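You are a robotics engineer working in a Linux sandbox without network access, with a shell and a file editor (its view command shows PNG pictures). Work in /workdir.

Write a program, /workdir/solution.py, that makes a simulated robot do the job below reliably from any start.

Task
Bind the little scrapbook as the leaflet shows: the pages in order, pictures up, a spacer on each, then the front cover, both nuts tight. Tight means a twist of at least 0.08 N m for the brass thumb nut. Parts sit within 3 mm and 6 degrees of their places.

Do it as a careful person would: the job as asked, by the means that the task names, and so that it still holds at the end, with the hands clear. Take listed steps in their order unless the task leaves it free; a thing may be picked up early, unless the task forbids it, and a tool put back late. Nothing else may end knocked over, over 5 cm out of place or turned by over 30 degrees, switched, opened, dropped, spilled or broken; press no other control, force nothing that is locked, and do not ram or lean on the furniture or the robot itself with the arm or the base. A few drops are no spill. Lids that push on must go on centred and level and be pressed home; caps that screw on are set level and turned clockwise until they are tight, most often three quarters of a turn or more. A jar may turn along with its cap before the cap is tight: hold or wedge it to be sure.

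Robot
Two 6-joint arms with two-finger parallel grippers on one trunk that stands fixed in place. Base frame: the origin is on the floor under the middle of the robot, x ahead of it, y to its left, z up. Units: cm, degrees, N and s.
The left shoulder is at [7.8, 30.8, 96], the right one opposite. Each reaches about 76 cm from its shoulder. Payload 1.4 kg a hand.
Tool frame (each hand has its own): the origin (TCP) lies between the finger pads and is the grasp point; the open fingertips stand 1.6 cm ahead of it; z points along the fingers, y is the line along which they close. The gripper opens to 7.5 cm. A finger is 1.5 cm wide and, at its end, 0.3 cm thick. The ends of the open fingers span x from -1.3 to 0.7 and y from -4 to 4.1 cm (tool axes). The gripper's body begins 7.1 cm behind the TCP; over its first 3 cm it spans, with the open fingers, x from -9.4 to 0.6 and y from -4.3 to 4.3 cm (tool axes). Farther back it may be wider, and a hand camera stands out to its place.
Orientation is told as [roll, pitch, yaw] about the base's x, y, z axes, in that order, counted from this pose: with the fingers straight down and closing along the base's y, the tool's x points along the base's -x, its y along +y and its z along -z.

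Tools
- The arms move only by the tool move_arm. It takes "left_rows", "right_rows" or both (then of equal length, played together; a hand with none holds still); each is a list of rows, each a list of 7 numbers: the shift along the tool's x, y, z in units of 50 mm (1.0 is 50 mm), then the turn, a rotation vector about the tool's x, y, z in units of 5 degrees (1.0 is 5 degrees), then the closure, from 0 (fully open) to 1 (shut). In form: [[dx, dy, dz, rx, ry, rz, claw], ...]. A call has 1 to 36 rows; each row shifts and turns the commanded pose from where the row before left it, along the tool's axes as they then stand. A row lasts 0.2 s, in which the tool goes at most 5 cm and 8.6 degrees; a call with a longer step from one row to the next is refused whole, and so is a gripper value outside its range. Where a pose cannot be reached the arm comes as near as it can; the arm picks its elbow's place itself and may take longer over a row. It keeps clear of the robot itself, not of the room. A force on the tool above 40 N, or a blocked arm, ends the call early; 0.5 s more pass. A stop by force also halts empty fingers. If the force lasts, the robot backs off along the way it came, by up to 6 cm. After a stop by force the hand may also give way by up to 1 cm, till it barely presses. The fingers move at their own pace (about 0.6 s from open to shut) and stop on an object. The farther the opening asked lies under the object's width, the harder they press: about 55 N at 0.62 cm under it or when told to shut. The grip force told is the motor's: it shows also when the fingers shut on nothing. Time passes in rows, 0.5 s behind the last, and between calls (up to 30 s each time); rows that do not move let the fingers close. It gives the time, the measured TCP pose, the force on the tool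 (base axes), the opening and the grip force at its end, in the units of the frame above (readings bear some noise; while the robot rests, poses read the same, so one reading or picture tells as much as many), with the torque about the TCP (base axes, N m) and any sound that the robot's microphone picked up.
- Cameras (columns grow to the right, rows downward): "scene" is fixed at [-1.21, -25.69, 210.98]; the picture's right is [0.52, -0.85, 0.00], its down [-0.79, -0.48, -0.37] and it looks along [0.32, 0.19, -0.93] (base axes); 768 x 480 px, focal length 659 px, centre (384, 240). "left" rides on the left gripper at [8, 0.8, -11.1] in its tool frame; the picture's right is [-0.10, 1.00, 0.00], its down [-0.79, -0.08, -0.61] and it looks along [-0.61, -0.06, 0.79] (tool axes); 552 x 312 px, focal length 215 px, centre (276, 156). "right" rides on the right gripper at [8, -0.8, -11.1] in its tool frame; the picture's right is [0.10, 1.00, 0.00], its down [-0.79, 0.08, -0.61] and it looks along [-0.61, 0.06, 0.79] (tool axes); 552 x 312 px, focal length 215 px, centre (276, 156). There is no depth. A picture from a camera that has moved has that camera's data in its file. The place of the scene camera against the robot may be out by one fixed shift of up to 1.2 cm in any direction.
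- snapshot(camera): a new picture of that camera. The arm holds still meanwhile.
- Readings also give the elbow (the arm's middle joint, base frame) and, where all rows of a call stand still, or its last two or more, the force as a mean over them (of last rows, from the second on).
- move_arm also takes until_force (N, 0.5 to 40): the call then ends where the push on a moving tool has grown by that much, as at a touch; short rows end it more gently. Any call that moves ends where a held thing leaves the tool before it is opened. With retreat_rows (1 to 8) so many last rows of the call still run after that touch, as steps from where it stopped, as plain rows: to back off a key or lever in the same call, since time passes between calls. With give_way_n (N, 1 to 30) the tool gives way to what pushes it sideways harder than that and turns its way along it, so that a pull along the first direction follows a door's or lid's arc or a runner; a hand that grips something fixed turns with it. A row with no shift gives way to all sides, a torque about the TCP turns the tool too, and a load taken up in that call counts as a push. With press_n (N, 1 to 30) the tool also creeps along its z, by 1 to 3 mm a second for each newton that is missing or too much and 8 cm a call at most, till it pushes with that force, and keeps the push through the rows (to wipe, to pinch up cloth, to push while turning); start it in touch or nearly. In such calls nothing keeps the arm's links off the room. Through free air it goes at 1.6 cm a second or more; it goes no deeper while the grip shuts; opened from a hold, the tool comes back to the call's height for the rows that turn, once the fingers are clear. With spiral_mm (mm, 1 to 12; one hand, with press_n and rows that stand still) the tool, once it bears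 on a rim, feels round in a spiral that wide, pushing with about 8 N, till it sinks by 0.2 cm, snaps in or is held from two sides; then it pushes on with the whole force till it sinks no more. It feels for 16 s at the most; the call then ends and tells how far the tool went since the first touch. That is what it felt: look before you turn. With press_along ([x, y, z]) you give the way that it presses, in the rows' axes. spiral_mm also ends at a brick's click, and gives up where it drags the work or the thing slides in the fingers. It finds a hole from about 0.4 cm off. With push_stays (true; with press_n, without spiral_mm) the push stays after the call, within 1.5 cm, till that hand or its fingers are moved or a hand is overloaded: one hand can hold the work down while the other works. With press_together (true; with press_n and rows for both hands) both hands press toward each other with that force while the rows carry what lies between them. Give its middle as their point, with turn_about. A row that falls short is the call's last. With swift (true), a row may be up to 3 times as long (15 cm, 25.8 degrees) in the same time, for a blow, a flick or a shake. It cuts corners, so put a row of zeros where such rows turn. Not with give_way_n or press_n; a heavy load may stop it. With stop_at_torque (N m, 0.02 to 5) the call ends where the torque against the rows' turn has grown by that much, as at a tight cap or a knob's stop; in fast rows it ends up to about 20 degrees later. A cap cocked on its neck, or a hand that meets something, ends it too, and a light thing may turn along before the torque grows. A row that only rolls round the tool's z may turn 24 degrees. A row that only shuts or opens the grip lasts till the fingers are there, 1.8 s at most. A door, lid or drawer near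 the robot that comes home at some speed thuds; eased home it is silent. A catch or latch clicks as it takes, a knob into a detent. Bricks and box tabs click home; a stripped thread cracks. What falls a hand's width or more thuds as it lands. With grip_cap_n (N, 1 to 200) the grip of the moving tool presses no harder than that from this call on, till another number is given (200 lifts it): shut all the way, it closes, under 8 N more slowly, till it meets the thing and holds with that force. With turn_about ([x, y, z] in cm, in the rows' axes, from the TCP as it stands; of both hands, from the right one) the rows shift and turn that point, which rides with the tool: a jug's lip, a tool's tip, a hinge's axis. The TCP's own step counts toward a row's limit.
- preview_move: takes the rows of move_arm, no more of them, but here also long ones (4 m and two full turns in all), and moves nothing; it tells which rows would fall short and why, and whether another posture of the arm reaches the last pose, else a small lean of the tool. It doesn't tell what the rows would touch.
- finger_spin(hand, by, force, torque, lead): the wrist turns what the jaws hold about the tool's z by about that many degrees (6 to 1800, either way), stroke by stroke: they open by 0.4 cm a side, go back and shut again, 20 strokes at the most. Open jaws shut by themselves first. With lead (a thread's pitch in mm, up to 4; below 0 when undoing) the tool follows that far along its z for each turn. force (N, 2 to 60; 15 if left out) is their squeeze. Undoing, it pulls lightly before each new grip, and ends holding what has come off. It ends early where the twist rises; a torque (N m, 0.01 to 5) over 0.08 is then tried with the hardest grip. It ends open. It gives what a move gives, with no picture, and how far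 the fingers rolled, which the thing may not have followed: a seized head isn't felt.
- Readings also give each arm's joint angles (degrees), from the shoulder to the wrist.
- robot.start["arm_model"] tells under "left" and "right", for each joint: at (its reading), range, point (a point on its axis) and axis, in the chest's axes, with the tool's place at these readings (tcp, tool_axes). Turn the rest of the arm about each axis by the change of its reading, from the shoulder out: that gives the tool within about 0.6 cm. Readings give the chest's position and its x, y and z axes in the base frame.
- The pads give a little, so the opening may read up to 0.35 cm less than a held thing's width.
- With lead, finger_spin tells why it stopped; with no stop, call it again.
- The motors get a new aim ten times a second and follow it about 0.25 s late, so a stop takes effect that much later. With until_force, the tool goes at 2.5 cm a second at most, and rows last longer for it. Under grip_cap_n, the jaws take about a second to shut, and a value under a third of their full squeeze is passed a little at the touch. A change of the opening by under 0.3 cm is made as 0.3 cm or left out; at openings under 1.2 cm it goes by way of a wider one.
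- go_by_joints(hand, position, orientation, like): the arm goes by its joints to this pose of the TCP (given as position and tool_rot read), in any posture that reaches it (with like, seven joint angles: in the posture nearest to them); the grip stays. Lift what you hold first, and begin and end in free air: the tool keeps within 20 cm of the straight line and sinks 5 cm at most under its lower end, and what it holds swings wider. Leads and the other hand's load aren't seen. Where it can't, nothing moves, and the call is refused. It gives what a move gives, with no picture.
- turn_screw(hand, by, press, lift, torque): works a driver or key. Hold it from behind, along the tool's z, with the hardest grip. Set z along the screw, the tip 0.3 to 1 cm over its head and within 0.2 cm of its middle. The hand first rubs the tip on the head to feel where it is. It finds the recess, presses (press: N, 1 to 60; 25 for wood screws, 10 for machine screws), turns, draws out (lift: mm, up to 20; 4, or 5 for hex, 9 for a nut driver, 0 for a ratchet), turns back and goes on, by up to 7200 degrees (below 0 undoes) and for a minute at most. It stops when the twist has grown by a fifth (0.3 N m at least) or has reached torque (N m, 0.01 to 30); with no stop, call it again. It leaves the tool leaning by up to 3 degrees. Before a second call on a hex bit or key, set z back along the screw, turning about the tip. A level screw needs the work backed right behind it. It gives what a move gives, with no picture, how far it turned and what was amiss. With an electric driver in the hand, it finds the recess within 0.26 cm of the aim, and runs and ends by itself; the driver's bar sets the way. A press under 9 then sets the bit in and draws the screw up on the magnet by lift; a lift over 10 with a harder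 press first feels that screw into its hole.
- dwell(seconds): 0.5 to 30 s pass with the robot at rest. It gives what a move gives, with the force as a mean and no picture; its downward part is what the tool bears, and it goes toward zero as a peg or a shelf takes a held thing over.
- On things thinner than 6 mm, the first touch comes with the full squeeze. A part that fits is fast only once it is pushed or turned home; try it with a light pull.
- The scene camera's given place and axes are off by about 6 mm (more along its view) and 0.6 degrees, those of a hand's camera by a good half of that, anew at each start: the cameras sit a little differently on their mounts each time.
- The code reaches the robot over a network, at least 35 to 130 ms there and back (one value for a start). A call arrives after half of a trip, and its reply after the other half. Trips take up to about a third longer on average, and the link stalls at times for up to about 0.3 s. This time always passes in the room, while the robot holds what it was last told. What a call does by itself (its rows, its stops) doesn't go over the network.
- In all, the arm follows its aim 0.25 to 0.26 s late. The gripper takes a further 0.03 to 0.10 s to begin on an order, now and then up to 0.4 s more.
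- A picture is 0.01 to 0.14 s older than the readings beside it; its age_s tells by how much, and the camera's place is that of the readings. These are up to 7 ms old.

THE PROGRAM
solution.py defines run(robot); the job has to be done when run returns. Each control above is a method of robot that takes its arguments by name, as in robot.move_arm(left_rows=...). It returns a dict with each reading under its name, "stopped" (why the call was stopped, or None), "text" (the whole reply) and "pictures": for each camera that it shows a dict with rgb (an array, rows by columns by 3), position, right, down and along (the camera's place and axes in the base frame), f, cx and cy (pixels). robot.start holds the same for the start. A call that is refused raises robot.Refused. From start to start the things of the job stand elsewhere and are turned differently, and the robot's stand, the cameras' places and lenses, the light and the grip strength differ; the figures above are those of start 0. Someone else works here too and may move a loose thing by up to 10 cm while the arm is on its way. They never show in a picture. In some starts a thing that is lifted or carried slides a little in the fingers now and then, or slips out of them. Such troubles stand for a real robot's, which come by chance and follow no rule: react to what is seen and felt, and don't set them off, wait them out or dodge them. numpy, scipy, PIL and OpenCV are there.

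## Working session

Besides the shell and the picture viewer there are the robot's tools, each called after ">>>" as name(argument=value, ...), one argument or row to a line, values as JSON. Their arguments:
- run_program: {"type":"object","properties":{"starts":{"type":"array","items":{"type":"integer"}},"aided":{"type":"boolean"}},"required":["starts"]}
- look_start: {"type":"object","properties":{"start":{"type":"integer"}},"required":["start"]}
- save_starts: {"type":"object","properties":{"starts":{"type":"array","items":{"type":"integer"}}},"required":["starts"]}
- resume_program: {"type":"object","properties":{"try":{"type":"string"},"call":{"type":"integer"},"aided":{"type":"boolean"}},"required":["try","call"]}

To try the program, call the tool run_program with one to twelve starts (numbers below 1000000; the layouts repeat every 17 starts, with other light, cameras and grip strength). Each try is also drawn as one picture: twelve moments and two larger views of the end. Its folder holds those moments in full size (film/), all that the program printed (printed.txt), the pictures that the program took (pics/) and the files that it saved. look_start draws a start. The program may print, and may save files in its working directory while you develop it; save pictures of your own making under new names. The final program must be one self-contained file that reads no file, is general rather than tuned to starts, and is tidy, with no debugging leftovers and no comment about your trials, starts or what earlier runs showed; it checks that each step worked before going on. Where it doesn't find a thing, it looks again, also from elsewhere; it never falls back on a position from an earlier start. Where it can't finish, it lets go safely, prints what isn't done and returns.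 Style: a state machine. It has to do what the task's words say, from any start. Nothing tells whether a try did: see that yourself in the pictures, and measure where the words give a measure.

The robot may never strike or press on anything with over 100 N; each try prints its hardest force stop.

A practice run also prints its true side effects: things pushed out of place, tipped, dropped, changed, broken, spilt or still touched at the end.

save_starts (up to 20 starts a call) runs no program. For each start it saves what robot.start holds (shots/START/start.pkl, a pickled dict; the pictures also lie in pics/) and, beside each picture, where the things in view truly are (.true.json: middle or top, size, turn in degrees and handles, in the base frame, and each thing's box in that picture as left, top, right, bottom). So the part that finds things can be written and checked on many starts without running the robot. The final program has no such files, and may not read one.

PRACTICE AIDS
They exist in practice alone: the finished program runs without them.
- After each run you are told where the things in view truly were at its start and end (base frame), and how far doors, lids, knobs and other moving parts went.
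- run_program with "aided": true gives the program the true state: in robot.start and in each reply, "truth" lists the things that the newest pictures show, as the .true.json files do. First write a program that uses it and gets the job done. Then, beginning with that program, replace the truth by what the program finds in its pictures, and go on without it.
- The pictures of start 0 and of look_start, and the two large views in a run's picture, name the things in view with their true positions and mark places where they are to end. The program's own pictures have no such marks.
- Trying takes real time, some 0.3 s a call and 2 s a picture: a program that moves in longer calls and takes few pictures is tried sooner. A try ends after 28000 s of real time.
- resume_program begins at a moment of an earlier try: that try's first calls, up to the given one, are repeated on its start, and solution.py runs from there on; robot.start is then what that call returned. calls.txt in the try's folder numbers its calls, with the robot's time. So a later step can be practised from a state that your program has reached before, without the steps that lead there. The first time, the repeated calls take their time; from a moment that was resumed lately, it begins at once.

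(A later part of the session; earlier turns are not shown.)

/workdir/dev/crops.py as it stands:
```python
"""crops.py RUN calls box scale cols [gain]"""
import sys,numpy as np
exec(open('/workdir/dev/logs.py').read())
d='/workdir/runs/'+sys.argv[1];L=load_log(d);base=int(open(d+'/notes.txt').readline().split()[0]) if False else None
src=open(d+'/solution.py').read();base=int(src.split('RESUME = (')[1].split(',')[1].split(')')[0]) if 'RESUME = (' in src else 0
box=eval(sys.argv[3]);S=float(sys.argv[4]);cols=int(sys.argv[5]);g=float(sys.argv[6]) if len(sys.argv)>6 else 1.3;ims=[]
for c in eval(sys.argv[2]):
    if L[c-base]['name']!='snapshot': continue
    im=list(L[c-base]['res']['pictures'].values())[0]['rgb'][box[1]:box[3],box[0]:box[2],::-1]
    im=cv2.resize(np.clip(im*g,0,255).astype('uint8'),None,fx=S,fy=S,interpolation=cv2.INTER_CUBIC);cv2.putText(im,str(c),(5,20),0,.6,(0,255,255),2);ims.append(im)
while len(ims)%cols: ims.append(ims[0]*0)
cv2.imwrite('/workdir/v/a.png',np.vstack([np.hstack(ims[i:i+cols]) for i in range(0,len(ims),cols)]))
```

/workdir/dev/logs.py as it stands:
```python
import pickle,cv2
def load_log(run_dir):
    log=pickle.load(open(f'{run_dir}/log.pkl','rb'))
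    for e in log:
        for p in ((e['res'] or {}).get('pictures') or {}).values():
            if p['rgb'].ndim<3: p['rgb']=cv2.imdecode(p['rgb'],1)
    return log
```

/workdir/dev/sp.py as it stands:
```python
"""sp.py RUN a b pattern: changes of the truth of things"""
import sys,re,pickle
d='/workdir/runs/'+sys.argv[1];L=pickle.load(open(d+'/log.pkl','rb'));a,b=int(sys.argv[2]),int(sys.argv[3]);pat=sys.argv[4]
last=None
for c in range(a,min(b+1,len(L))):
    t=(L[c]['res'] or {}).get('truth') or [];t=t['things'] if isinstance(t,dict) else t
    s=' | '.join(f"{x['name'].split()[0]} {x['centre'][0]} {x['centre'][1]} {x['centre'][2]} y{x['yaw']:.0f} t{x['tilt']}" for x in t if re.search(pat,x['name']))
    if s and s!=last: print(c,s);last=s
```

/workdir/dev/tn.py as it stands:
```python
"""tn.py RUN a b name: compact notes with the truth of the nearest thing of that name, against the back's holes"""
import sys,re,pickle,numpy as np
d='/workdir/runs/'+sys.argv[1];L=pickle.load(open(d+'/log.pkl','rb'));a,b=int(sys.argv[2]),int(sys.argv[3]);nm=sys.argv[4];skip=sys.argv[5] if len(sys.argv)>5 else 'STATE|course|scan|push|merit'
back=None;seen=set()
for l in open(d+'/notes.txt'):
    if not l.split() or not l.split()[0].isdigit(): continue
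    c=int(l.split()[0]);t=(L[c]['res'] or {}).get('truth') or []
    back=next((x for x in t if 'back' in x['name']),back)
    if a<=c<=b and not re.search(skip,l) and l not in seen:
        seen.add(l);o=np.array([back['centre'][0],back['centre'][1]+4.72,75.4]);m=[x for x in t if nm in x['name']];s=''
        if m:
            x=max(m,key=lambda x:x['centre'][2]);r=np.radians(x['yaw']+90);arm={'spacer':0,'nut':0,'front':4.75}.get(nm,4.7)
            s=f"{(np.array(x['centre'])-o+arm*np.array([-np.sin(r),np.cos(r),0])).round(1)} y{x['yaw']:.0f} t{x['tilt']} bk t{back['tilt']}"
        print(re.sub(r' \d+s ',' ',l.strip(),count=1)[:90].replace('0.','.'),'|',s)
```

```bash
cd /workdir && export OMP_NUM_THREADS=1 OPENBLAS_NUM_THREADS=1; python3 dev/sp.py 032_start200031 296 412 'spacer|back|yellow|blue' | cut -c1-260 | awk 'NR<=45'; python3 dev/tn.py 032_start200031 283 313 spacer
```

```text
296 blue 49.6 -4.9 76.1 y-90 t0 | grey 49.5 -0.3 76.1 y-89 t0 | yellow 49.7 -4.9 76.6 y-88 t0 | grey 49.6 -1.1 79.8 y-90 t1 | grey 41.5 -29.5 75.5 y-90 t0 | grey 41.5 -35.0 75.5 y-90 t0 | scrapbook 49.5 -5.0 77.1 y-90 t0
297 blue 49.6 -4.9 76.1 y-90 t0 | grey 49.5 -0.3 76.1 y-89 t0 | yellow 49.7 -4.9 76.6 y-88 t0 | grey 49.6 -0.7 80.0 y-90 t1 | grey 41.5 -29.5 75.5 y-90 t0 | grey 41.5 -35.0 75.5 y-90 t0 | scrapbook 49.5 -5.0 77.1 y-90 t0
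299 blue 49.6 -4.9 76.1 y-90 t0 | grey 49.5 -0.3 76.1 y-89 t0 | yellow 49.7 -4.9 76.6 y-88 t0 | grey 49.5 -0.7 80.0 y-90 t1 | grey 41.5 -29.5 75.5 y-90 t0 | grey 41.5 -35.0 75.5 y-90 t0 | scrapbook 49.5 -5.0 77.1 y-90 t0
301 blue 49.6 -4.9 76.1 y-90 t0 | grey 49.5 -0.3 76.1 y-89 t0 | yellow 49.7 -4.9 76.6 y-88 t0 | grey 49.5 -0.7 80.2 y-90 t1 | grey 41.5 -29.5 75.5 y-90 t0 | grey 41.5 -35.0 75.5 y-90 t0 | scrapbook 49.5 -5.0 77.1 y-90 t0
303 blue 49.6 -4.9 76.1 y-90 t0 | grey 49.5 -0.3 76.1 y-89 t0 | yellow 49.7 -4.9 76.6 y-88 t0 | grey 49.4 -0.9 79.7 y-90 t1 | grey 41.5 -29.5 75.5 y-90 t0 | grey 41.5 -35.0 75.5 y-90 t0 | scrapbook 49.5 -5.0 77.1 y-90 t0
305 blue 49.6 -4.9 76.1 y-90 t0 | grey 49.5 -0.3 76.1 y-89 t0 | yellow 49.7 -4.9 76.6 y-88 t0 | grey 49.5 -0.7 79.7 y-90 t1 | grey 41.5 -29.5 75.5 y-90 t0 | grey 41.5 -35.0 75.5 y-90 t0 | scrapbook 49.5 -5.0 77.1 y-90 t0
307 blue 49.6 -4.9 76.0 y-90 t0 | grey 49.5 -0.3 76.1 y-90 t0 | yellow 49.7 -4.9 76.6 y-88 t0 | grey 49.5 -0.7 79.1 y-90 t1 | grey 41.5 -29.5 75.5 y-90 t0 | grey 41.5 -35.0 75.5 y-90 t0 | scrapbook 49.5 -5.0 77.1 y-90 t0
309 blue 49.6 -4.9 76.0 y-90 t0 | grey 49.5 -0.3 76.1 y-90 t0 | yellow 49.7 -4.9 76.6 y-89 t0 | grey 49.5 -0.7 79.1 y-90 t1 | grey 41.5 -29.5 75.5 y-90 t0 | grey 41.5 -35.0 75.5 y-90 t0 | scrapbook 49.5 -5.0 77.1 y-90 t0
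311 blue 49.6 -4.9 76.1 y-90 t0 | grey 49.5 -0.3 76.1 y-90 t0 | yellow 49.7 -4.9 76.6 y-89 t0 | grey 49.5 -1.7 77.0 y90 t180 | grey 41.5 -29.5 75.5 y-90 t0 | grey 41.5 -35.0 75.5 y-90 t0 | scrapbook 49.5 -5.0 77.1 y-90 t0
358 blue 49.4 -5.0 76.1 y-90 t0 | grey 49.4 -0.3 76.2 y-89 t0 | yellow 49.4 -4.9 76.6 y-91 t0 | grey 49.4 -1.8 77.0 y90 t179 | grey 41.5 -29.5 75.5 y-90 t0 | grey 41.5 -35.0 75.5 y-90 t0 | scrapbook 49.5 -5.0 77.1 y-90 t0
360 blue 49.4 -5.0 77.0 y-90 t1 | grey 49.3 -0.3 77.1 y-89 t1 | yellow 49.3 -4.9 77.6 y-91 t1 | grey 49.4 -1.8 77.9 y90 t179 | grey 41.5 -29.5 75.5 y-90 t0 | grey 41.5 -35.0 75.5 y-90 t0 | scrapbook 49.4 -5.0 77.3 y-90 t3
362 blue 49.6 -3.8 80.3 y-89 t0 | grey 49.6 0.9 80.4 y-89 t0 | yellow 49.6 -3.7 80.8 y-90 t0 | grey 49.6 -0.6 81.2 y90 t180 | grey 41.5 -29.5 75.5 y-90 t0 | grey 41.5 -35.0 75.5 y-90 t0 | scrapbook 49.5 -5.1 77.1 y-90 t0
363 blue 49.6 -3.8 80.2 y-89 t0 | grey 49.6 0.9 80.4 y-89 t0 | yellow 49.6 -3.7 80.8 y-90 t0 | grey 49.6 -0.6 81.2 y90 t180 | grey 41.5 -29.5 75.5 y-90 t0 | grey 41.5 -35.0 75.5 y-90 t0 | scrapbook 49.5 -5.1 77.1 y-90 t0
365 blue 49.7 -3.8 78.9 y-90 t4 | grey 49.7 0.9 79.3 y-89 t4 | yellow 49.7 -3.7 79.4 y-90 t4 | grey 49.7 -0.7 80.1 y90 t179 | grey 41.5 -29.5 75.5 y-90 t0 | grey 41.5 -35.0 75.5 y-90 t0 | scrapbook 49.5 -5.1 77.1 y-90 t0
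367 blue 49.9 -3.7 78.9 y-90 t4 | grey 49.8 1.0 79.3 y-89 t4 | yellow 49.8 -3.6 79.4 y-90 t4 | grey 49.8 -0.5 80.1 y90 t179 | grey 41.5 -29.5 75.5 y-90 t0 | grey 41.5 -35.0 75.5 y-90 t0 | scrapbook 49.5 -5.0 77.1 y-90 t0
369 blue 49.8 -3.6 78.9 y-90 t4 | grey 49.8 1.1 79.3 y-89 t4 | yellow 49.8 -3.6 79.4 y-90 t4 | grey 49.8 -0.5 80.1 y90 t180 | grey 41.5 -29.5 75.5 y-90 t0 | grey 41.5 -35.0 75.5 y-90 t0 | scrapbook 49.4 -5.0 77.1 y-90 t0
371 blue 49.6 -3.7 78.9 y-90 t4 | grey 49.6 0.9 79.3 y-89 t4 | yellow 49.6 -3.7 79.4 y-90 t4 | grey 49.6 -0.6 80.1 y90 t180 | grey 41.5 -29.5 75.5 y-90 t0 | grey 41.5 -35.0 75.5 y-90 t0 | scrapbook 49.5 -5.0 77.1 y-90 t0
373 blue 49.5 -3.8 78.9 y-90 t3 | grey 49.5 0.8 79.3 y-89 t3 | yellow 49.5 -3.8 79.4 y-90 t3 | grey 49.5 -0.7 80.0 y90 t180 | grey 41.5 -29.5 75.5 y-90 t0 | grey 41.5 -35.0 75.5 y-90 t0 | scrapbook 49.5 -5.0 77.1 y-90 t0
375 blue 49.8 -3.4 79.0 y-89 t4 | grey 49.7 1.3 79.3 y-88 t4 | yellow 49.8 -3.4 79.5 y-89 t4 | grey 49.7 -0.3 80.1 y91 t179 | grey 41.5 -29.5 75.5 y-90 t0 | grey 41.5 -35.0 75.5 y-90 t0 | scrapbook 49.5 -5.0 77.1 y-90 t0
377 blue 49.5 -3.6 79.0 y-89 t3 | grey 49.5 1.1 79.3 y-89 t3 | yellow 49.5 -3.5 79.5 y-90 t3 | grey 49.5 -0.4 80.1 y90 t180 | grey 41.5 -29.5 75.5 y-90 t0 | grey 41.5 -35.0 75.5 y-90 t0 | scrapbook 49.5 -5.0 77.1 y-90 t0
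379 blue 49.6 -3.5 79.0 y-90 t3 | grey 49.5 1.2 79.3 y-89 t3 | yellow 49.5 -3.5 79.5 y-90 t3 | grey 49.5 -0.4 80.1 y90 t179 | grey 41.5 -29.5 75.5 y-90 t0 | grey 41.5 -35.0 75.5 y-90 t0 | scrapbook 49.5 -5.0 77.1 y-90 t0
381 blue 49.6 -3.5 79.0 y-89 t3 | grey 49.5 1.2 79.3 y-89 t3 | yellow 49.6 -3.4 79.5 y-90 t3 | grey 49.5 -0.3 80.1 y90 t179 | grey 41.5 -29.5 75.5 y-90 t0 | grey 41.5 -35.0 75.5 y-90 t0 | scrapbook 49.5 -5.0 77.1 y-90 t0
383 blue 49.5 -3.7 79.0 y-89 t2 | grey 49.5 1.0 79.3 y-89 t2 | yellow 49.5 -3.6 79.5 y-90 t2 | grey 49.5 -0.5 80.0 y90 t180 | grey 41.5 -29.5 75.5 y-90 t0 | grey 41.5 -35.0 75.5 y-90 t0 | scrapbook 49.6 -5.0 77.1 y-90 t0
385 blue 49.6 -3.6 79.0 y-89 t1 | grey 49.5 1.1 79.3 y-89 t2 | yellow 49.5 -3.5 79.6 y-90 t1 | grey 49.5 -0.4 80.0 y91 t179 | grey 41.5 -29.5 75.5 y-90 t0 | grey 41.5 -35.0 75.5 y-90 t0 | scrapbook 49.6 -5.0 77.1 y-90 t0
387 blue 49.7 -3.6 79.1 y-90 t1 | grey 49.6 1.1 79.2 y-89 t1 | yellow 49.6 -3.5 79.6 y-90 t1 | grey 49.6 -0.4 80.0 y90 t179 | grey 41.5 -29.5 75.5 y-90 t0 | grey 41.5 -35.0 75.5 y-90 t0 | scrapbook 49.6 -5.0 77.1 y-90 t0
389 blue 49.9 -3.5 79.1 y-90 t0 | grey 49.9 1.3 79.2 y-89 t0 | yellow 49.9 -3.4 79.6 y-90 t0 | grey 49.9 -0.3 80.0 y90 t180 | grey 41.5 -29.5 75.5 y-90 t0 | grey 41.5 -35.0 75.5 y-90 t0 | scrapbook 49.6 -5.0 77.1 y-90 t0
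391 blue 49.8 -3.5 79.2 y-89 t1 | grey 49.7 1.2 79.2 y-89 t1 | yellow 49.8 -3.4 79.7 y-89 t1 | grey 49.7 -0.3 80.0 y91 t179 | grey 41.5 -29.5 75.5 y-90 t0 | grey 41.5 -35.0 75.5 y-90 t0 | scrapbook 49.6 -5.0 77.1 y-90 t0
395 blue 49.8 -3.4 79.2 y-89 t1 | grey 49.7 1.3 79.2 y-89 t1 | yellow 49.8 -3.3 79.7 y-89 t1 | grey 49.7 -0.2 80.0 y91 t179 | grey 41.5 -29.5 75.5 y-90 t0 | grey 41.5 -35.0 75.5 y-90 t0 | scrapbook 49.6 -5.0 77.1 y-90 t0
397 blue 49.8 -3.4 79.2 y-89 t1 | grey 49.7 1.3 79.2 y-89 t1 | yellow 49.8 -3.3 79.7 y-90 t1 | grey 49.7 -0.2 80.0 y90 t179 | grey 41.5 -29.5 75.5 y-90 t0 | grey 41.5 -35.0 75.5 y-90 t0 | scrapbook 49.6 -5.0 77.1 y-90 t0
399 blue 49.8 -3.3 79.2 y-89 t2 | grey 49.7 1.4 79.2 y-88 t2 | yellow 49.8 -3.2 79.7 y-89 t2 | grey 49.7 -0.1 80.0 y91 t178 | grey 41.5 -29.5 75.5 y-90 t0 | grey 41.5 -35.0 75.5 y-90 t0 | scrapbook 49.6 -4.9 77.2 y-90 t1
401 blue 49.8 -3.3 79.2 y-89 t1 | grey 49.7 1.5 79.2 y-88 t1 | yellow 49.8 -3.1 79.7 y-89 t1 | grey 49.7 0.0 80.0 y91 t179 | grey 41.5 -29.5 75.5 y-90 t0 | grey 41.5 -35.0 75.5 y-90 t0 | scrapbook 49.6 -4.9 77.2 y-90 t0
403 blue 49.8 -3.2 79.3 y-89 t3 | grey 49.8 1.6 79.1 y-88 t3 | yellow 49.8 -3.0 79.8 y-89 t3 | grey 49.8 0.1 80.0 y91 t177 | grey 41.5 -29.5 75.5 y-90 t0 | grey 41.5 -35.0 75.5 y-90 t0 | scrapbook 49.6 -4.9 77.1 y-90 t0
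405 blue 49.0 -3.2 79.3 y-88 t4 | grey 48.8 1.7 79.1 y-88 t4 | yellow 49.0 -3.0 79.8 y-88 t4 | grey 48.9 0.1 80.0 y92 t176 | grey 41.5 -29.5 75.5 y-90 t0 | grey 41.5 -35.0 75.5 y-90 t0 | scrapbook 49.5 -5.0 77.1 y-90 t0
408 blue 49.1 -2.6 79.6 y-88 t8 | grey 49.0 2.4 79.0 y-88 t8 | yellow 49.1 -2.4 80.1 y-88 t8 | grey 49.0 0.7 80.1 y92 t172 | grey 41.5 -29.5 75.5 y-90 t0 | grey 41.5 -35.0 75.5 y-90 t0 | scrapbook 49.6 -4.7 77.8 y-90 t7
410 blue 49.1 -2.6 79.6 y-88 t9 | grey 49.0 2.4 79.0 y-88 t9 | yellow 49.1 -2.4 80.1 y-88 t9 | grey 49.0 0.8 80.1 y92 t171 | grey 41.5 -29.5 75.5 y-90 t0 | grey 41.5 -35.0 75.5 y-90 t0 | scrapbook 49.6 -4.8 77.8 y-90 t7
411 blue 47.9 -3.1 78.1 y-89 t22 | grey 47.9 1.4 80.0 y-90 t22 | yellow 47.9 -3.4 78.5 y-89 t22 | grey 47.8 -5.7 78.1 y64 t158 | grey 41.5 -29.5 75.5 y-90 t0 | grey 41.5 -35.0 75.5 y-90 t0 | scrapbook 49.5 -5.1 77.1 y-90 t0
412 blue 47.9 -3.1 78.1 y-89 t22 | grey 47.9 1.4 80.0 y-89 t22 | yellow 48.0 -3.4 78.6 y-89 t22 | grey 47.8 -5.8 78.0 y65 t158 | grey 41.5 -29.5 75.5 y-90 t0 | grey 41.5 -35.0 75.5 y-90 t0 | scrapbook 49.5 -5.1 77.1 y-90 t0
289 FOLLOWED spacer .56 .83 [-.01 -.00 .15 -.00 -.15 -.00] | [ 0.  -0.2  6. ] y-89 t0 bk t0
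291 FOLLOWED spacer .48 .84 [-.11 .01 .03 .00 .13 -.00] | [ 0.2 -0.3  4.7] y-91 t9 bk t0
291 holes [.23 .07 4.14] .20 .84 -.50 | [ 0.2 -0.3  4.7] y-91 t9 bk t0
296 holes [.08 -.33 3.86] .01 .76 -.10 | [ 0.1 -0.8  4.4] y-90 t1 bk t0
298 holes [.06 .09 4.06] .01 .69 .70 | [ 0.1 -0.4  4.6] y-90 t1 bk t0
300 holes [.02 .11 4.02] .02 .76 1.20 | [ 0.  -0.4  4.6] y-90 t1 bk t0
302 holes [.01 .10 4.23] .00 .76 1.10 | [ 0.  -0.4  4.8] y-90 t1 bk t0
304 holes [-.07 -.10 3.73] .01 .76 .70 | [-0.1 -0.6  4.3] y-90 t1 bk t0
306 holes [.01 .05 3.80] .00 .74 1.00 | [ 0.  -0.4  4.3] y-90 t1 bk t0
308 holes [.01 .06 3.12] .01 .88 5.60 | [ 0.  -0.4  3.7] y-90 t1 bk t0
313 SETBACK the spacer does not lie on the stack | [ 0.  -1.4  1.6] y90 t180 bk t0
```

```bash
cd /workdir && python3 dev/crops.py 032_start200031 "[305,307,309,312,313,353,355,357,359,361,364,366,368,390,404,409]" "(150,60,450,290)" 1.3 4 1.6
```

```text
(no output)
```

View /workdir/v/a.png

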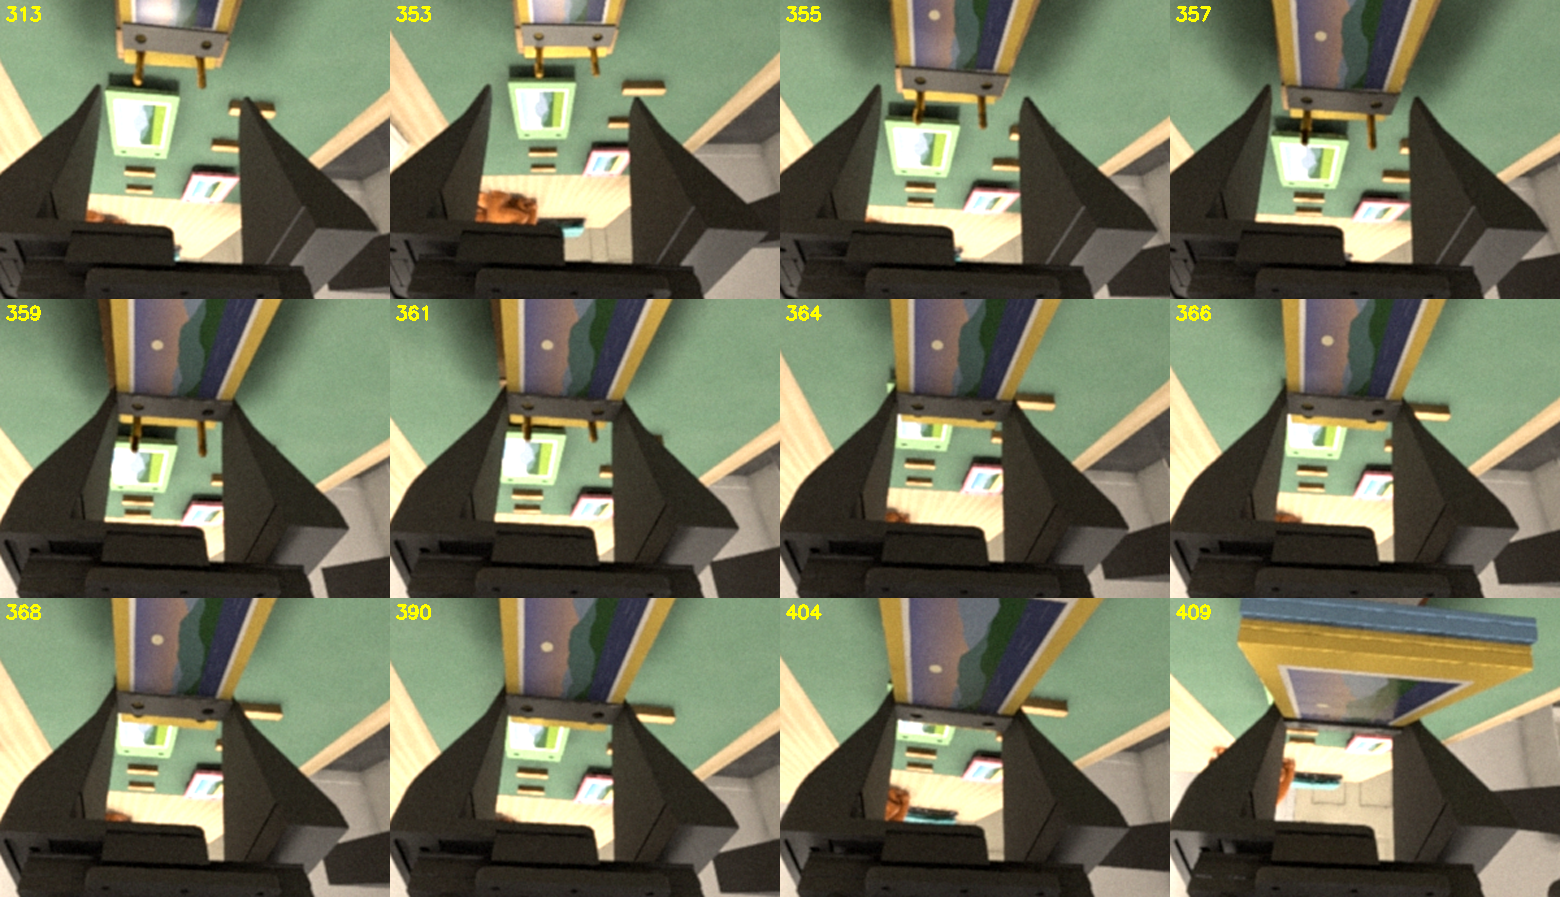

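```bash
cd /workdir && export OMP_NUM_THREADS=1 OPENBLAS_NUM_THREADS=1; cat dev/t48.py dev/track.py dev/fw.py | cut -c1-260; python3 dev/tn.py 032_start200031 50 100 spacer | head -40;  python3 dev/tn.py 032_start200031 228 283 spacer | head -40
```

```text
"""t48.py RUNS: tracking of held flat parts"""
import os,re
exec(open('/workdir/dev/replay.py').read())
exec(os.environ.get('PATCH',''))
note=lambda *w: ev.append(f'F{w[2]:.2f}>{w[3]:.2f}') if w[0]=='FOLLOWED' else None
want=os.environ.get('WANT','spacer');ALL=[];MM=[]
for run in sys.argv[1:]:
    S=states(run)
    for i,(k,s,nm) in enumerate(S):
        if s!='carry' or not re.search(want,nm): continue
        last=[kk for kk,ss,_ in S[i+1:] if ss!='thread'][0];ev=[];E=[];M=[]
        if run=='031_start200031' and k<100: last=66
        for c,job,arm in track(run,k,min(last,k+16)):
            sc=job.scene;log=_cache[run][0]
            if len(log[c-1]['args'].get(arm.name+'_rows',[]))==4: job.part.loosen(.02,2)
            sc.look(arm,job.part)
            r=truth_near(log,c,sc,job.part)
            if r: E.append(np.r_[r[0],r[1]])
            M.append(sc.matches.get(job.part,0));ev.append(f'{M[-1]:.2f}')
        ALL+=E;MM+=M
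        if os.environ.get('V'): print(run[-2:],k,np.mean(E,0).round(2),' '.join(ev).replace('0.','.')[:90],flush=True)
ALL=np.array(ALL);print('mean',ALL.mean(0).round(3),'sd',ALL.std(0).round(3),'match',np.percentile(MM,[0,5,25,50]).round(2))
exec(open('/workdir/dev/fw.py').read()); exec(open('/workdir/dev/logs.py').read())
_w=open('/workdir/dev/wrap.py').read(); exec(_w[:_w.index('def note(')])
_cache={}
class Stub:
    Refused=type('Refused',(Exception,),{});entry=None
    def snapshot(s,camera): return s.entry['res']
def track(run,call,last=None):
    """yields (call, job, arm) before each picture from a saved state on"""
    d='/workdir/runs/'+run
    if run not in _cache: _cache.clear();_cache[run]=load_log(d),pickle.load(open(d+'/states.pkl','rb'))
    log,st=_cache[run]; base=min(k for k in st if k!='first'); stub=Stub(); job=_load(st[call],stub,st['first'])
    for i in range(call-base+1,len(log) if last is None else min(len(log),last-base+1)):
        e=log[i]
        if e['res'] is None: continue
        if e['name']=='snapshot':
            stub.entry=e; yield i+base,job,job.scene.arms[e['args']['camera']=='right']
        else:
            for a in job.scene.arms: a.take_reply(e['res']) if a.name+'_rows' in e['args'] or e['args'].get('hand')==a.name else None
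def states(run):
    return [(int(l.split()[0]),*l.strip().split(' ',4)[3:]) for l in open(f'/workdir/runs/{run}/notes.txt') if ' STATE ' in l]
import glob,pickle,time,sys,os
src=''.join(open(f).read() for f in sorted(glob.glob('/workdir/src/*.py')))
exec(compile(src,'/workdir/dev/all.py','exec'))
open('/workdir/dev/all.py','w').write(src)
np.set_printoptions(precision=2,suppress=True,linewidth=170)
def draw(scene,view,S=2,box=None,wanted=None,gain=None):
    g=gain or 1.3/view.gain.mean()
    im=cv2.resize(np.clip(view.rgb[:,:,::-1]*g,0,255).astype('uint8'),None,fx=S,fy=S,interpolation=cv2.INTER_CUBIC)
    view.follow()
    for e in measure_edges(view,scene.bodies,scene.covers,wanted or scene.bodies,2):
        uv=view.project(apply(e.body.pose,e.local))[0]
        for u,w,r in zip(uv,e.trust,e.misses(view)):
            cv2.circle(im,tuple(np.round(((u+.5)*S-.5)*8).astype(int)),8 if S<4 else 12,(255,0,0) if w<.25 else (0,255,0) if abs(r)<.5 else (0,0,255),-1,cv2.LINE_AA,3)
    return im if box is None else im[box[1]*S:box[3]*S,box[0]*S:box[2]*S]
def sheet(ims,out,cols=2):
    ims=list(ims)
    while len(ims)%cols: ims.append(ims[0]*0)
    cv2.imwrite(out,np.vstack([np.hstack(ims[i:i+cols]) for i in range(0,len(ims),cols)]))
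def rel(T): return np.r_[T[:3,3],np.degrees(Rotation.from_matrix(T[:3,:3]).as_rotvec())]
def palette(scene,view,acc):
    pix=np.stack(np.meshgrid(*(np.arange(s) for s in view.size)),-1)
    B=scene.bodies+scene.covers
    d,c,o=view.cast(B,pix);c=np.nan_to_num(c,nan=-1).reshape(*pix.shape[:2],3);o=o.reshape(pix.shape[:2])
    key=o*1e7+c@[1,256,65536.]/100
    for k in np.unique(key):
        m=cv2.erode((key==k).astype('uint8'),np.ones((3,3)))>0
        if m.sum()<12 or c[m][0][0]<0: continue
        acc.setdefault((B[o[m][0]].name,tuple(c[m][0].round().astype(int).tolist())),[]).append(np.median(view.rgb[m],0)/view.gain)
def show_palette(acc):
    for k,v in sorted(acc.items()):
        v=np.array(v);f=colour_features(v);print(k,len(v),np.median(v,0).round(),'sd',f.std(0),'range',np.exp(f[:,2].min()-np.median(f[:,2])).round(2),np.exp(f[:,2].max()-np.median(f[:,2])).round(2))
50 holes [-.02 -.03 3.89] .00 .99 -.50 | [ -8.  -18.2   0.1] y-90 t0 bk t0
52 holes [.00 .03 2.76] .01 .95 .40 | [ -8.  -18.2   0.1] y-90 t0 bk t0
57 holes [.03 .01 .41] .00 .99 -1.70 | [ -8.  -18.2   0.1] y-90 t0 bk t0
57 released [.03 .01 .41 -.31 -.03 .01] .99 | [ -8.  -18.2   0.1] y-90 t0 bk t0
58 grip right carry [.00 -.40 1.54 -116.24 116.24 2.80] 5.60 7.50 | [ -8.  -18.2   0.1] y-90 t0 bk t0
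63 hover [.05 -.05 .31] .97 | [ -8.  -18.2   0.1] y-90 t0 bk t0
65 hover [-.13 .01 .10] .97 | [ -8.  -18.2   0.1] y-90 t0 bk t0
67 down [.01 -.04 .01] .96 | [ -8.  -18.2   0.1] y-90 t0 bk t0
69 shut 5.58 8.90 [-8.15 -18.17 .01 -.47 .02 .21] .87 | [ -8.2 -18.2   0.2] y-90 t0 bk t0
69 holes [-8.22 -18.17 -.01] .00 .87 1.70 | [ -8.2 -18.2   0.2] y-90 t0 bk t0
71 lifted 5.58 [-.02 .03 -.19 1.27 .48 .27] .85 | [ -8.7 -18.4   1.5] y-90 t1 bk t0
74 FOLLOWED spacer .60 .82 [-.00 -.00 .16 -.00 -.13 .00] | [ 0.  -0.1  5.9] y-89 t1 bk t0
76 FOLLOWED spacer .56 .89 [-.21 .00 .18 .00 .13 .00] | [-0.1 -0.1  4.3] y-91 t8 bk t0
76 holes [-.01 .15 3.91] .18 .89 .50 | [-0.1 -0.1  4.3] y-91 t8 bk t0
81 holes [.13 -.24 3.62] .01 .75 -.40 | [ 0.1 -0.5  4. ] y-90 t0 bk t0
83 holes [.02 .06 3.80] .01 .68 .50 | [ 0.  -0.2  4.2] y-89 t1 bk t0
85 holes [.04 .12 3.23] .02 .83 5.00 | [ 0.  -0.2  3.7] y-89 t1 bk t0
87 holes [.04 .11 3.25] .03 .79 6.10 | [ 0.  -0.2  3.6] y-89 t1 bk t0
89 holes [-.09 .09 3.67] .00 .76 .60 | [-0.2 -0.2  4.1] y-90 t1 bk t0
91 holes [.02 .10 3.92] .01 .73 .60 | [ 0.  -0.2  4.3] y-89 t0 bk t0
93 holes [.05 -.07 3.77] .01 .74 .50 | [ 0.  -0.3  4.2] y-90 t0 bk t0
95 holes [.09 -.03 3.25] .00 .96 4.40 | [ 0.  -0.3  3.6] y-89 t0 bk t0
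97 holes [.09 -.03 3.25] .00 .89 6.20 | [ 0.  -0.3  3.6] y-89 t0 bk t0
99 holes [-.01 .18 3.81] .01 .75 .00 | [-0.1 -0.1  4.2] y-90 t1 bk t0
228 holes [-.02 .07 2.75] .02 .90 .30 | [-0.1 -0.   0.7] y-89 t0 bk t0
233 holes [.03 .01 .89] .00 .99 -.60 | [-0.1 -0.   0.7] y-89 t0 bk t0
233 released [.03 .01 .89 -.17 -.01 .98] .99 | [-0.1 -0.   0.7] y-89 t0 bk t0
234 grip right carry [.00 -.39 1.54 -116.30 116.30 2.69] 5.60 7.50 | [-0.1 -0.   0.7] y-89 t0 bk t0
239 hover [.34 .07 -.06] .99 | [-0.1 -0.   0.7] y-89 t0 bk t0
241 hover [.15 -.03 -.04] .99 | [-0.1 -0.   0.7] y-89 t0 bk t0
243 down [.25 -.04 .08] .99 | [-0.1 -0.   0.7] y-89 t0 bk t0
245 FOLLOWED spacer .53 .84 [-.44 .04 .00 -.01 -.00 .01] | [-0.1 -0.   0.7] y-89 t0 bk t0
245 shut 5.56 15.90 [-8.44 -23.65 .01 -.51 .06 .50] .84 | [-0.1 -0.   0.7] y-89 t0 bk t0
245 holes [-8.73 -23.51 -.03] .01 .84 -.40 | [-0.1 -0.   0.7] y-89 t0 bk t0
247 lifted 5.56 [-.00 .14 -.35 1.25 .21 -.23] .75 | [ -8.9 -23.7   1.7] y-90 t1 bk t0
252 SETBACK the spacer is not seen in the hand | [ 0.2 -0.3  4. ] y-90 t1 bk t0
256 FOLLOWED spacer .60 .83 [-.07 .00 .27 -.00 -.16 .00] | [-0.1 -0.5  5.9] y-90 t1 bk t0
261 FOLLOWED spacer .52 .80 [-.17 .02 .12 .00 .13 .00] | [-0.1 -0.1  4.5] y-90 t9 bk t0
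261 holes [-.02 .20 3.99] .20 .80 .10 | [-0.1 -0.1  4.5] y-90 t9 bk t0
266 holes [.18 -.21 3.74] .01 .73 -.10 | [ 0.2 -0.6  4.2] y-89 t1 bk t0
268 holes [-.15 -.05 3.81] .01 .62 .10 | [-0.2 -0.4  4.2] y-89 t1 bk t0
270 holes [-.01 -.04 4.06] .01 .73 .80 | [ 0.  -0.4  4.5] y-89 t1 bk t0
272 holes [.12 .02 3.26] .03 .79 5.10 | [ 0.1 -0.3  3.7] y-89 t1 bk t0
274 holes [.12 .01 3.27] .03 .82 7.90 | [ 0.1 -0.3  3.7] y-89 t1 bk t0
276 holes [.02 -.01 3.83] .00 .69 .00 | [-0.1 -0.3  4.2] y-89 t1 bk t0
278 holes [-.04 .06 3.27] .01 .70 4.50 | [-0.1 -0.2  3.7] y-89 t1 bk t0
280 holes [-.04 .07 3.27] .02 .69 7.00 | [ 0.  -0.2  3.6] y-89 t1 bk t0
282 SETBACK the spacer is not seen in the hand | [-0.1 -0.3  3.9] y-89 t0 bk t0
```

```bash
cd /workdir && cat dev/events.py dev/replay.py | cut -c1-240; grep -H "FOLLOWED" runs/0{24,25,26,27,28,29,30,31,32}*/notes.txt | wc -l; for r in runs/0{29,30,31,32}*; do awk -v r=$r '/ STATE /{st=$4} /FOLLOWED/{if(st=="carry"||st=="thread"||st=="lower"||st=="pick"||st=="set_nut") print substr(r,6,3), substr(r,19), st, $0}' $r/notes.txt; done | sed 's/FOLLOWED //; s/ [0-9]*s / /; s/0\././g' | grep -v "^032 31" | cut -c1-100
```

```text
"""events.py RUN...: stops, and things that moved while no hand was near"""
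import sys,pickle,numpy as np
for run in sys.argv[1:]:
    try: L=pickle.load(open('/workdir/runs/'+run+'/log.pkl','rb'))
    except Exception as e: continue
    last={};hands={};print('==',run,len(L))
    for c,e in enumerate(L):
        r=e['res'] or {}
        for h in('left','right'):
            if h+'_position' in r: hands[h]=np.array(r[h+'_position'])
        if r.get('stopped') and 'torque' not in r['stopped']: print(c,r['stopped'][:70])
        if 'sound' in r.get('text','') or 'thud' in r.get('text',''): print(c,[l for l in r['text'].split('\n') if 'sound' in l or 'thud' in l])
        t=r.get('truth') or [];t=t['things'] if isinstance(t,dict) else t
        if e['name'] not in('snapshot','start'): continue
        for n in set(x['name'] for x in t):
            if 'shirt' in n: continue
            for x in [x for x in t if x['name']==n]:
                p=np.array(x['centre']);old=last.setdefault(n,[])
                if not old or min(np.linalg.norm(p-q) for q in old)>0.7:
                    if c>0 and min(np.linalg.norm(p-q) for q in hands.values())>8 and np.hypot(*(p[:2]-[y['centre'] for y in t if 'back' in y['name']][0][:2]))>5.5 if any('back' in y['name'] for y in t) else False: print(c,'MOVED',n,x['cent
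                    old.append(p)
"""replay(run, call, name): runs the state saved at that call on the logged replies"""
exec(open('/workdir/dev/track.py').read())
class End(Exception): pass
class Replay:
    Refused=type('Refused',(Exception,),{})
    def __init__(s,log,i): s.log,s.i=log,i
    def __getattr__(s,n):
        def f(**k):
            s.i+=1
            if s.i>=len(s.log) or s.log[s.i]['name']!=n: raise End()
            if s.log[s.i]['res'] is None: raise s.Refused()
            return s.log[s.i]['res']
        return f
def replay(run,call):
    d='/workdir/runs/'+run
    if run not in _cache: _cache.clear();_cache[run]=load_log(d),pickle.load(open(d+'/states.pkl','rb'))
    log,st=_cache[run]; r=Replay(log,call); job=_load(st[call],r,st['first']); return job,r
def truth_near(log,c,scene,part):
    """est - truth of the part's middle, both against the back cover"""
    def T(i):
        t=(log[i]['res'] or {}).get('truth') or [];return t['things'] if isinstance(t,dict) else t
    back=None
    for i in range(c,0,-1):
        b=[x for x in T(i) if 'back' in x['name']]
        if b: back=b[0];break
    if back is None: return None
    key=part.name.split()[0];est=apply(inv(scene.book.pose),part.middle)
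    org=np.array([back['centre'][0],back['centre'][1]+4.72,75.4])
    c=[(np.array(x['centre'])-org,x['tilt']) for x in T(c) if key in x['name']]
    if not c: return None
    p,t=min(c,key=lambda q:np.linalg.norm(q[0]-est));return est-p,min(tilt(scene.in_book(part)),180-tilt(scene.in_book(part)))-min(t,180-t)
225
029 22 thread 129 spacer .34 .84 [.17 -.00 .10 .00 -.13 .00]
029 22 thread 131 spacer .62 .88 [-.16 .01 .13 .00 .14 .00]
029 22 carry 198 spacer .15 .95 [.06 .02 .18 -.00 .05 -.00]
029 22 pick 484 nut .57 .69 [.00 .01 .05 -.00 -.00 .00]
029 23 pick 213 spacer .59 .79 [-.41 .00 -.40 -.02 .34 .02]
029 23 carry 217 spacer .14 .74 [-.11 .02 .06 .00 .07 -.02]
029 23 thread 219 spacer .42 .67 [-.02 -.01 -.05 .01 .03 .00]
029 23 thread 221 spacer .48 .62 [.05 -.00 .10 .01 -.02 -.01]
029 23 thread 223 spacer .37 .63 [.46 -.02 -.07 .01 -.12 .02]
029 23 thread 247 spacer .43 .63 [-.05 -.01 .13 -.00 -.13 .00]
029 23 thread 249 spacer .61 .83 [.04 -.04 .23 .00 -.13 -.01]
029 23 pick 421 spacer .68 .83 [-.02 -.04 -.02 .02 -.00 .00]
029 23 pick 425 spacer .50 .64 [.07 -.04 .03 -.08 -.04 .03]
029 23 pick 425 spacer .64 .80 [.00 -.01 .03 -.00 .00 -.00]
029 23 carry 443 front cover .59 .95 [-.08 .00 .17 .00 -.07 .00]
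029 23 pick 711 nut .61 .72 [.16 -.03 -.00 .00 .00 -.00]
029 29 pick 276 spacer .71 .89 [.00 .07 .04 -.06 -.00 -.01]
029 29 pick 547 nut .69 .79 [-.07 .08 -.00 .00 .00 .02]
029 29 pick 549 nut .69 .79 [.06 -.12 -.00 -.00 -.00 .01]
029 32 pick 219 spacer .60 .85 [-.41 .00 -.00 -.00 .00 .02]
029 32 pick 291 spacer .66 .81 [-.14 -.03 -.00 -.00 -.00 -.00]
030 28 pick 228 pink page .55 .97 [.63 .10 .21 .01 -.00 -.01]
030 34 carry 298 spacer .23 .82 [.18 .00 .24 .00 -.12 -.01]
030 34 thread 300 spacer .44 .69 [-.06 .01 .01 -.00 .09 -.00]
030 38 thread 67 spacer .21 .96 [.13 .00 .12 -.00 .00 -.00]
030 38 carry 137 spacer .49 .87 [.13 -.00 .24 .00 .03 -.00]
030 38 thread 141 spacer .17 .81 [.09 .01 .12 .00 -.01 .01]
030 38 pick 238 spacer .60 1.00 [-.00 .04 .00 .00 .00 -.00]
030 38 pick 468 nut .73 .84 [-.01 .02 .00 -.00 -.00 -.00]
031 24 pick 306 front cover .65 1.00 [.00 -.10 -.00 -.00 .00 -.00]
031 24 pick 331 nut .09 1.00 [.76 1.38 .00 -.00 -.00 .00]
031 24 set_nut 371 nut .48 .80 [.01 -.00 .02 -.00 -.00 -.00]
031 24 set_nut 487 nut .52 .83 [-.03 .02 -.15 -.00 .00 .00]
031 27 pick 171 spacer .65 1.00 [-.00 -.20 -.00 .00 -.00 .00]
031 27 pick 244 pink page .61 .92 [.07 .03 -.65 -.06 .00 -.00]
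031 27 pick 251 spacer .64 1.00 [-.01 -.19 -.00 .00 .00 .00]
031 27 pick 286 front cover .72 1.00 [-.00 -.12 -.00 -.00 .00 -.00]
031 27 carry 349 nut .25 .79 [.06 -.02 .16 -.00 -.00 -.00]
031 27 set_nut 351 nut .43 .75 [.09 -.02 .23 -.00 -.03 -.01]
031 31 pick 59 spacer .66 .87 [-.46 .00 -.00 -.00 -.00 -.01]
031 31 thread 66 spacer .51 .76 [-.33 -.00 -.21 -.00 .57 .00]
031 31 thread 68 spacer .34 .72 [-.30 .00 -.20 .00 .01 -.00]
031 31 thread 70 spacer .42 .65 [.08 -.00 .37 .01 -.03 -.00]
031 31 lower 84 spacer .39 .67 [.32 .07 -1.28 .02 .08 -.04]
031 31 pick 123 spacer .65 .94 [-.40 .00 -.00 -.00 -.00 -.00]
031 31 thread 141 spacer .57 .70 [-.05 .01 .08 -.00 -.00 .00]
031 31 thread 158 spacer .59 .88 [-.33 -.00 -.25 -.00 .55 .00]
031 31 thread 178 spacer .22 .85 [-.37 -.01 -.23 .01 -.00 -.00]
031 31 thread 180 spacer .52 .85 [-.09 -.05 -.18 .01 .24 .00]
031 31 carry 234 spacer .18 .76 [.12 .00 .21 -.00 .02 .00]
031 31 pick 297 spacer .69 1.00 [-.00 -.15 .00 .00 -.00 -.00]
031 31 pick 336 front cover .33 .77 [.01 .17 .01 .00 -.00 .00]
031 31 pick 359 nut .48 .71 [-.00 .10 -.02 -.00 .01 -.00]
031 31 set_nut 364 nut .60 .74 [.01 .03 .01 -.00 .00 .00]
031 31 set_nut 366 nut .28 .64 [.04 .06 .07 -.00 -.00 .00]
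031 31 set_nut 368 nut .58 .73 [.01 .05 .01 .00 -.00 -.00]
031 31 set_nut 370 nut .52 .76 [-.03 -.03 -.07 .00 .01 -.00]
031 31 pick 485 nut .65 .91 [-.03 .07 -.00 -.00 .00 .00]
031 31 pick 487 nut .46 .63 [.00 .08 -.02 .00 .00 -.00]
031 31 set_nut 492 nut .58 .84 [.01 .08 .01 -.00 .01 -.00]
031 33 pick 195 spacer .62 1.00 [.03 .04 .00 .00 .00 -.01]
031 33 carry 335 nut .48 .88 [.03 -.02 .07 -.00 .03 .00]
031 33 set_nut 343 nut .70 .83 [.01 -.00 .02 -.00 -.01 .00]
031 33 set_nut 347 nut .70 .80 [.02 -.01 .04 -.00 -.02 .00]
031 34 thread 64 spacer .54 .69 [.09 -.00 .00 .00 -.13 -.00]
031 34 thread 66 spacer .47 .74 [-.20 -.00 .15 .00 .12 -.00]
031 34 carry 127 spacer .27 .93 [.03 -.00 .21 -.00 .00 .00]
031 34 pick 177 spacer .71 1.00 [-.01 -.13 .00 .00 -.00 -.01]
031 34 pick 265 spacer .74 1.00 [-.01 -.10 .00 .00 -.00 .00]
031 34 thread 282 spacer .15 .81 [.09 -.00 .14 .00 -.01 -.00]
031 34 thread 290 spacer .58 .75 [.04 .01 -.02 .00 -.04 -.00]
031 34 set_nut 342 nut .52 .70 [.05 -.01 .13 -.00 -.00 .00]
031 35 carry 144 spacer .13 .80 [.08 -.00 .20 .00 .02 .00]
031 35 carry 172 green page .44 .90 [-.00 .00 .04 -.00 .07 .00]
031 35 pick 228 pink page .67 .99 [-.01 .25 -.00 -.00 -.00 .00]
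031 35 pick 262 spacer .73 .96 [.06 -.07 -.14 -.14 .01 .00]
031 35 set_nut 333 nut .74 .91 [-.02 .00 -.04 -.00 .00 .00]
031 35 set_nut 339 nut .43 .74 [.02 .00 .04 -.00 -.00 .00]
032 36 thread 82 spacer .61 .81 [.11 -.00 -.09 .01 -.11 -.00]
032 36 lower 116 yellow page .59 .99 [-.05 .00 -.09 .04 .12 -.02]
032 36 pick 130 yellow page .67 .95 [-.03 -.00 .18 .02 .00 .01]
032 36 pick 149 spacer .72 1.00 [.00 -.14 .00 .00 .00 -.00]
032 36 pick 360 nut .67 .84 [.03 -.03 -.00 .00 .00 -.00]
032 42 pick 233 spacer .67 1.00 [-.02 -.18 -.00 -.00 -.00 -.00]
032 42 pick 239 spacer .74 .92 [-.26 .05 .00 -.00 -.00 -.00]
032 42 pick 401 nut .68 .80 [-.04 .06 -.00 -.00 .00 .00]
032 46 pick 214 spacer .60 .97 [-.02 .02 .00 .00 -.00 .00]
032 46 pick 291 spacer .33 1.00 [.04 .19 .00 .00 .00 .00]
032 46 carry 565 nut .70 .92 [.00 .02 .07 .00 -.00 .00]
032 47 thread 86 spacer .59 .72 [.00 .00 .14 .00 -.13 -.00]
032 47 thread 102 spacer .61 .73 [-.08 -.00 -.04 -.00 .15 -.00]
032 47 thread 109 spacer .61 .72 [.14 -.01 -.07 .00 -.14 .00]
032 47 thread 116 spacer .60 .75 [-.04 -.01 -.06 .00 .14 .01]
032 47 thread 129 spacer .52 .74 [-.08 -.00 .24 .00 -.14 -.00]
032 47 thread 134 spacer .55 .77 [.03 -.01 -.17 .00 .14 .00]
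032 47 thread 139 spacer .57 .68 [.17 .01 -.10 -.00 -.16 .00]
032 47 thread 146 spacer .52 .76 [-.08 -.00 -.06 .00 .17 -.00]
032 47 pick 291 spacer .69 1.00 [.01 -.19 .00 .00 -.00 -.01]
032 47 carry 304 spacer .19 .79 [.03 .01 .27 .00 .01 -.00]
032 47 lower 314 spacer .61 .72 [.04 .01 -.06 .00 -.02 -.00]
032 47 pick 328 spacer .47 .98 [.06 .05 -.16 .08 -.00 .01]
032 47 pick 365 pink page .42 .99 [-.03 .22 -.00 -.00 -.00 .00]
032 47 set_nut 488 nut .65 .88 [.03 -.02 .06 -.00 -.01 .00]
032 47 carry 636 nut .08 .88 [.05 -.01 .16 -.00 .00 -.00]
032 47 set_nut 656 nut .54 .83 [.00 -.01 .02 -.00 .00 .00]
```

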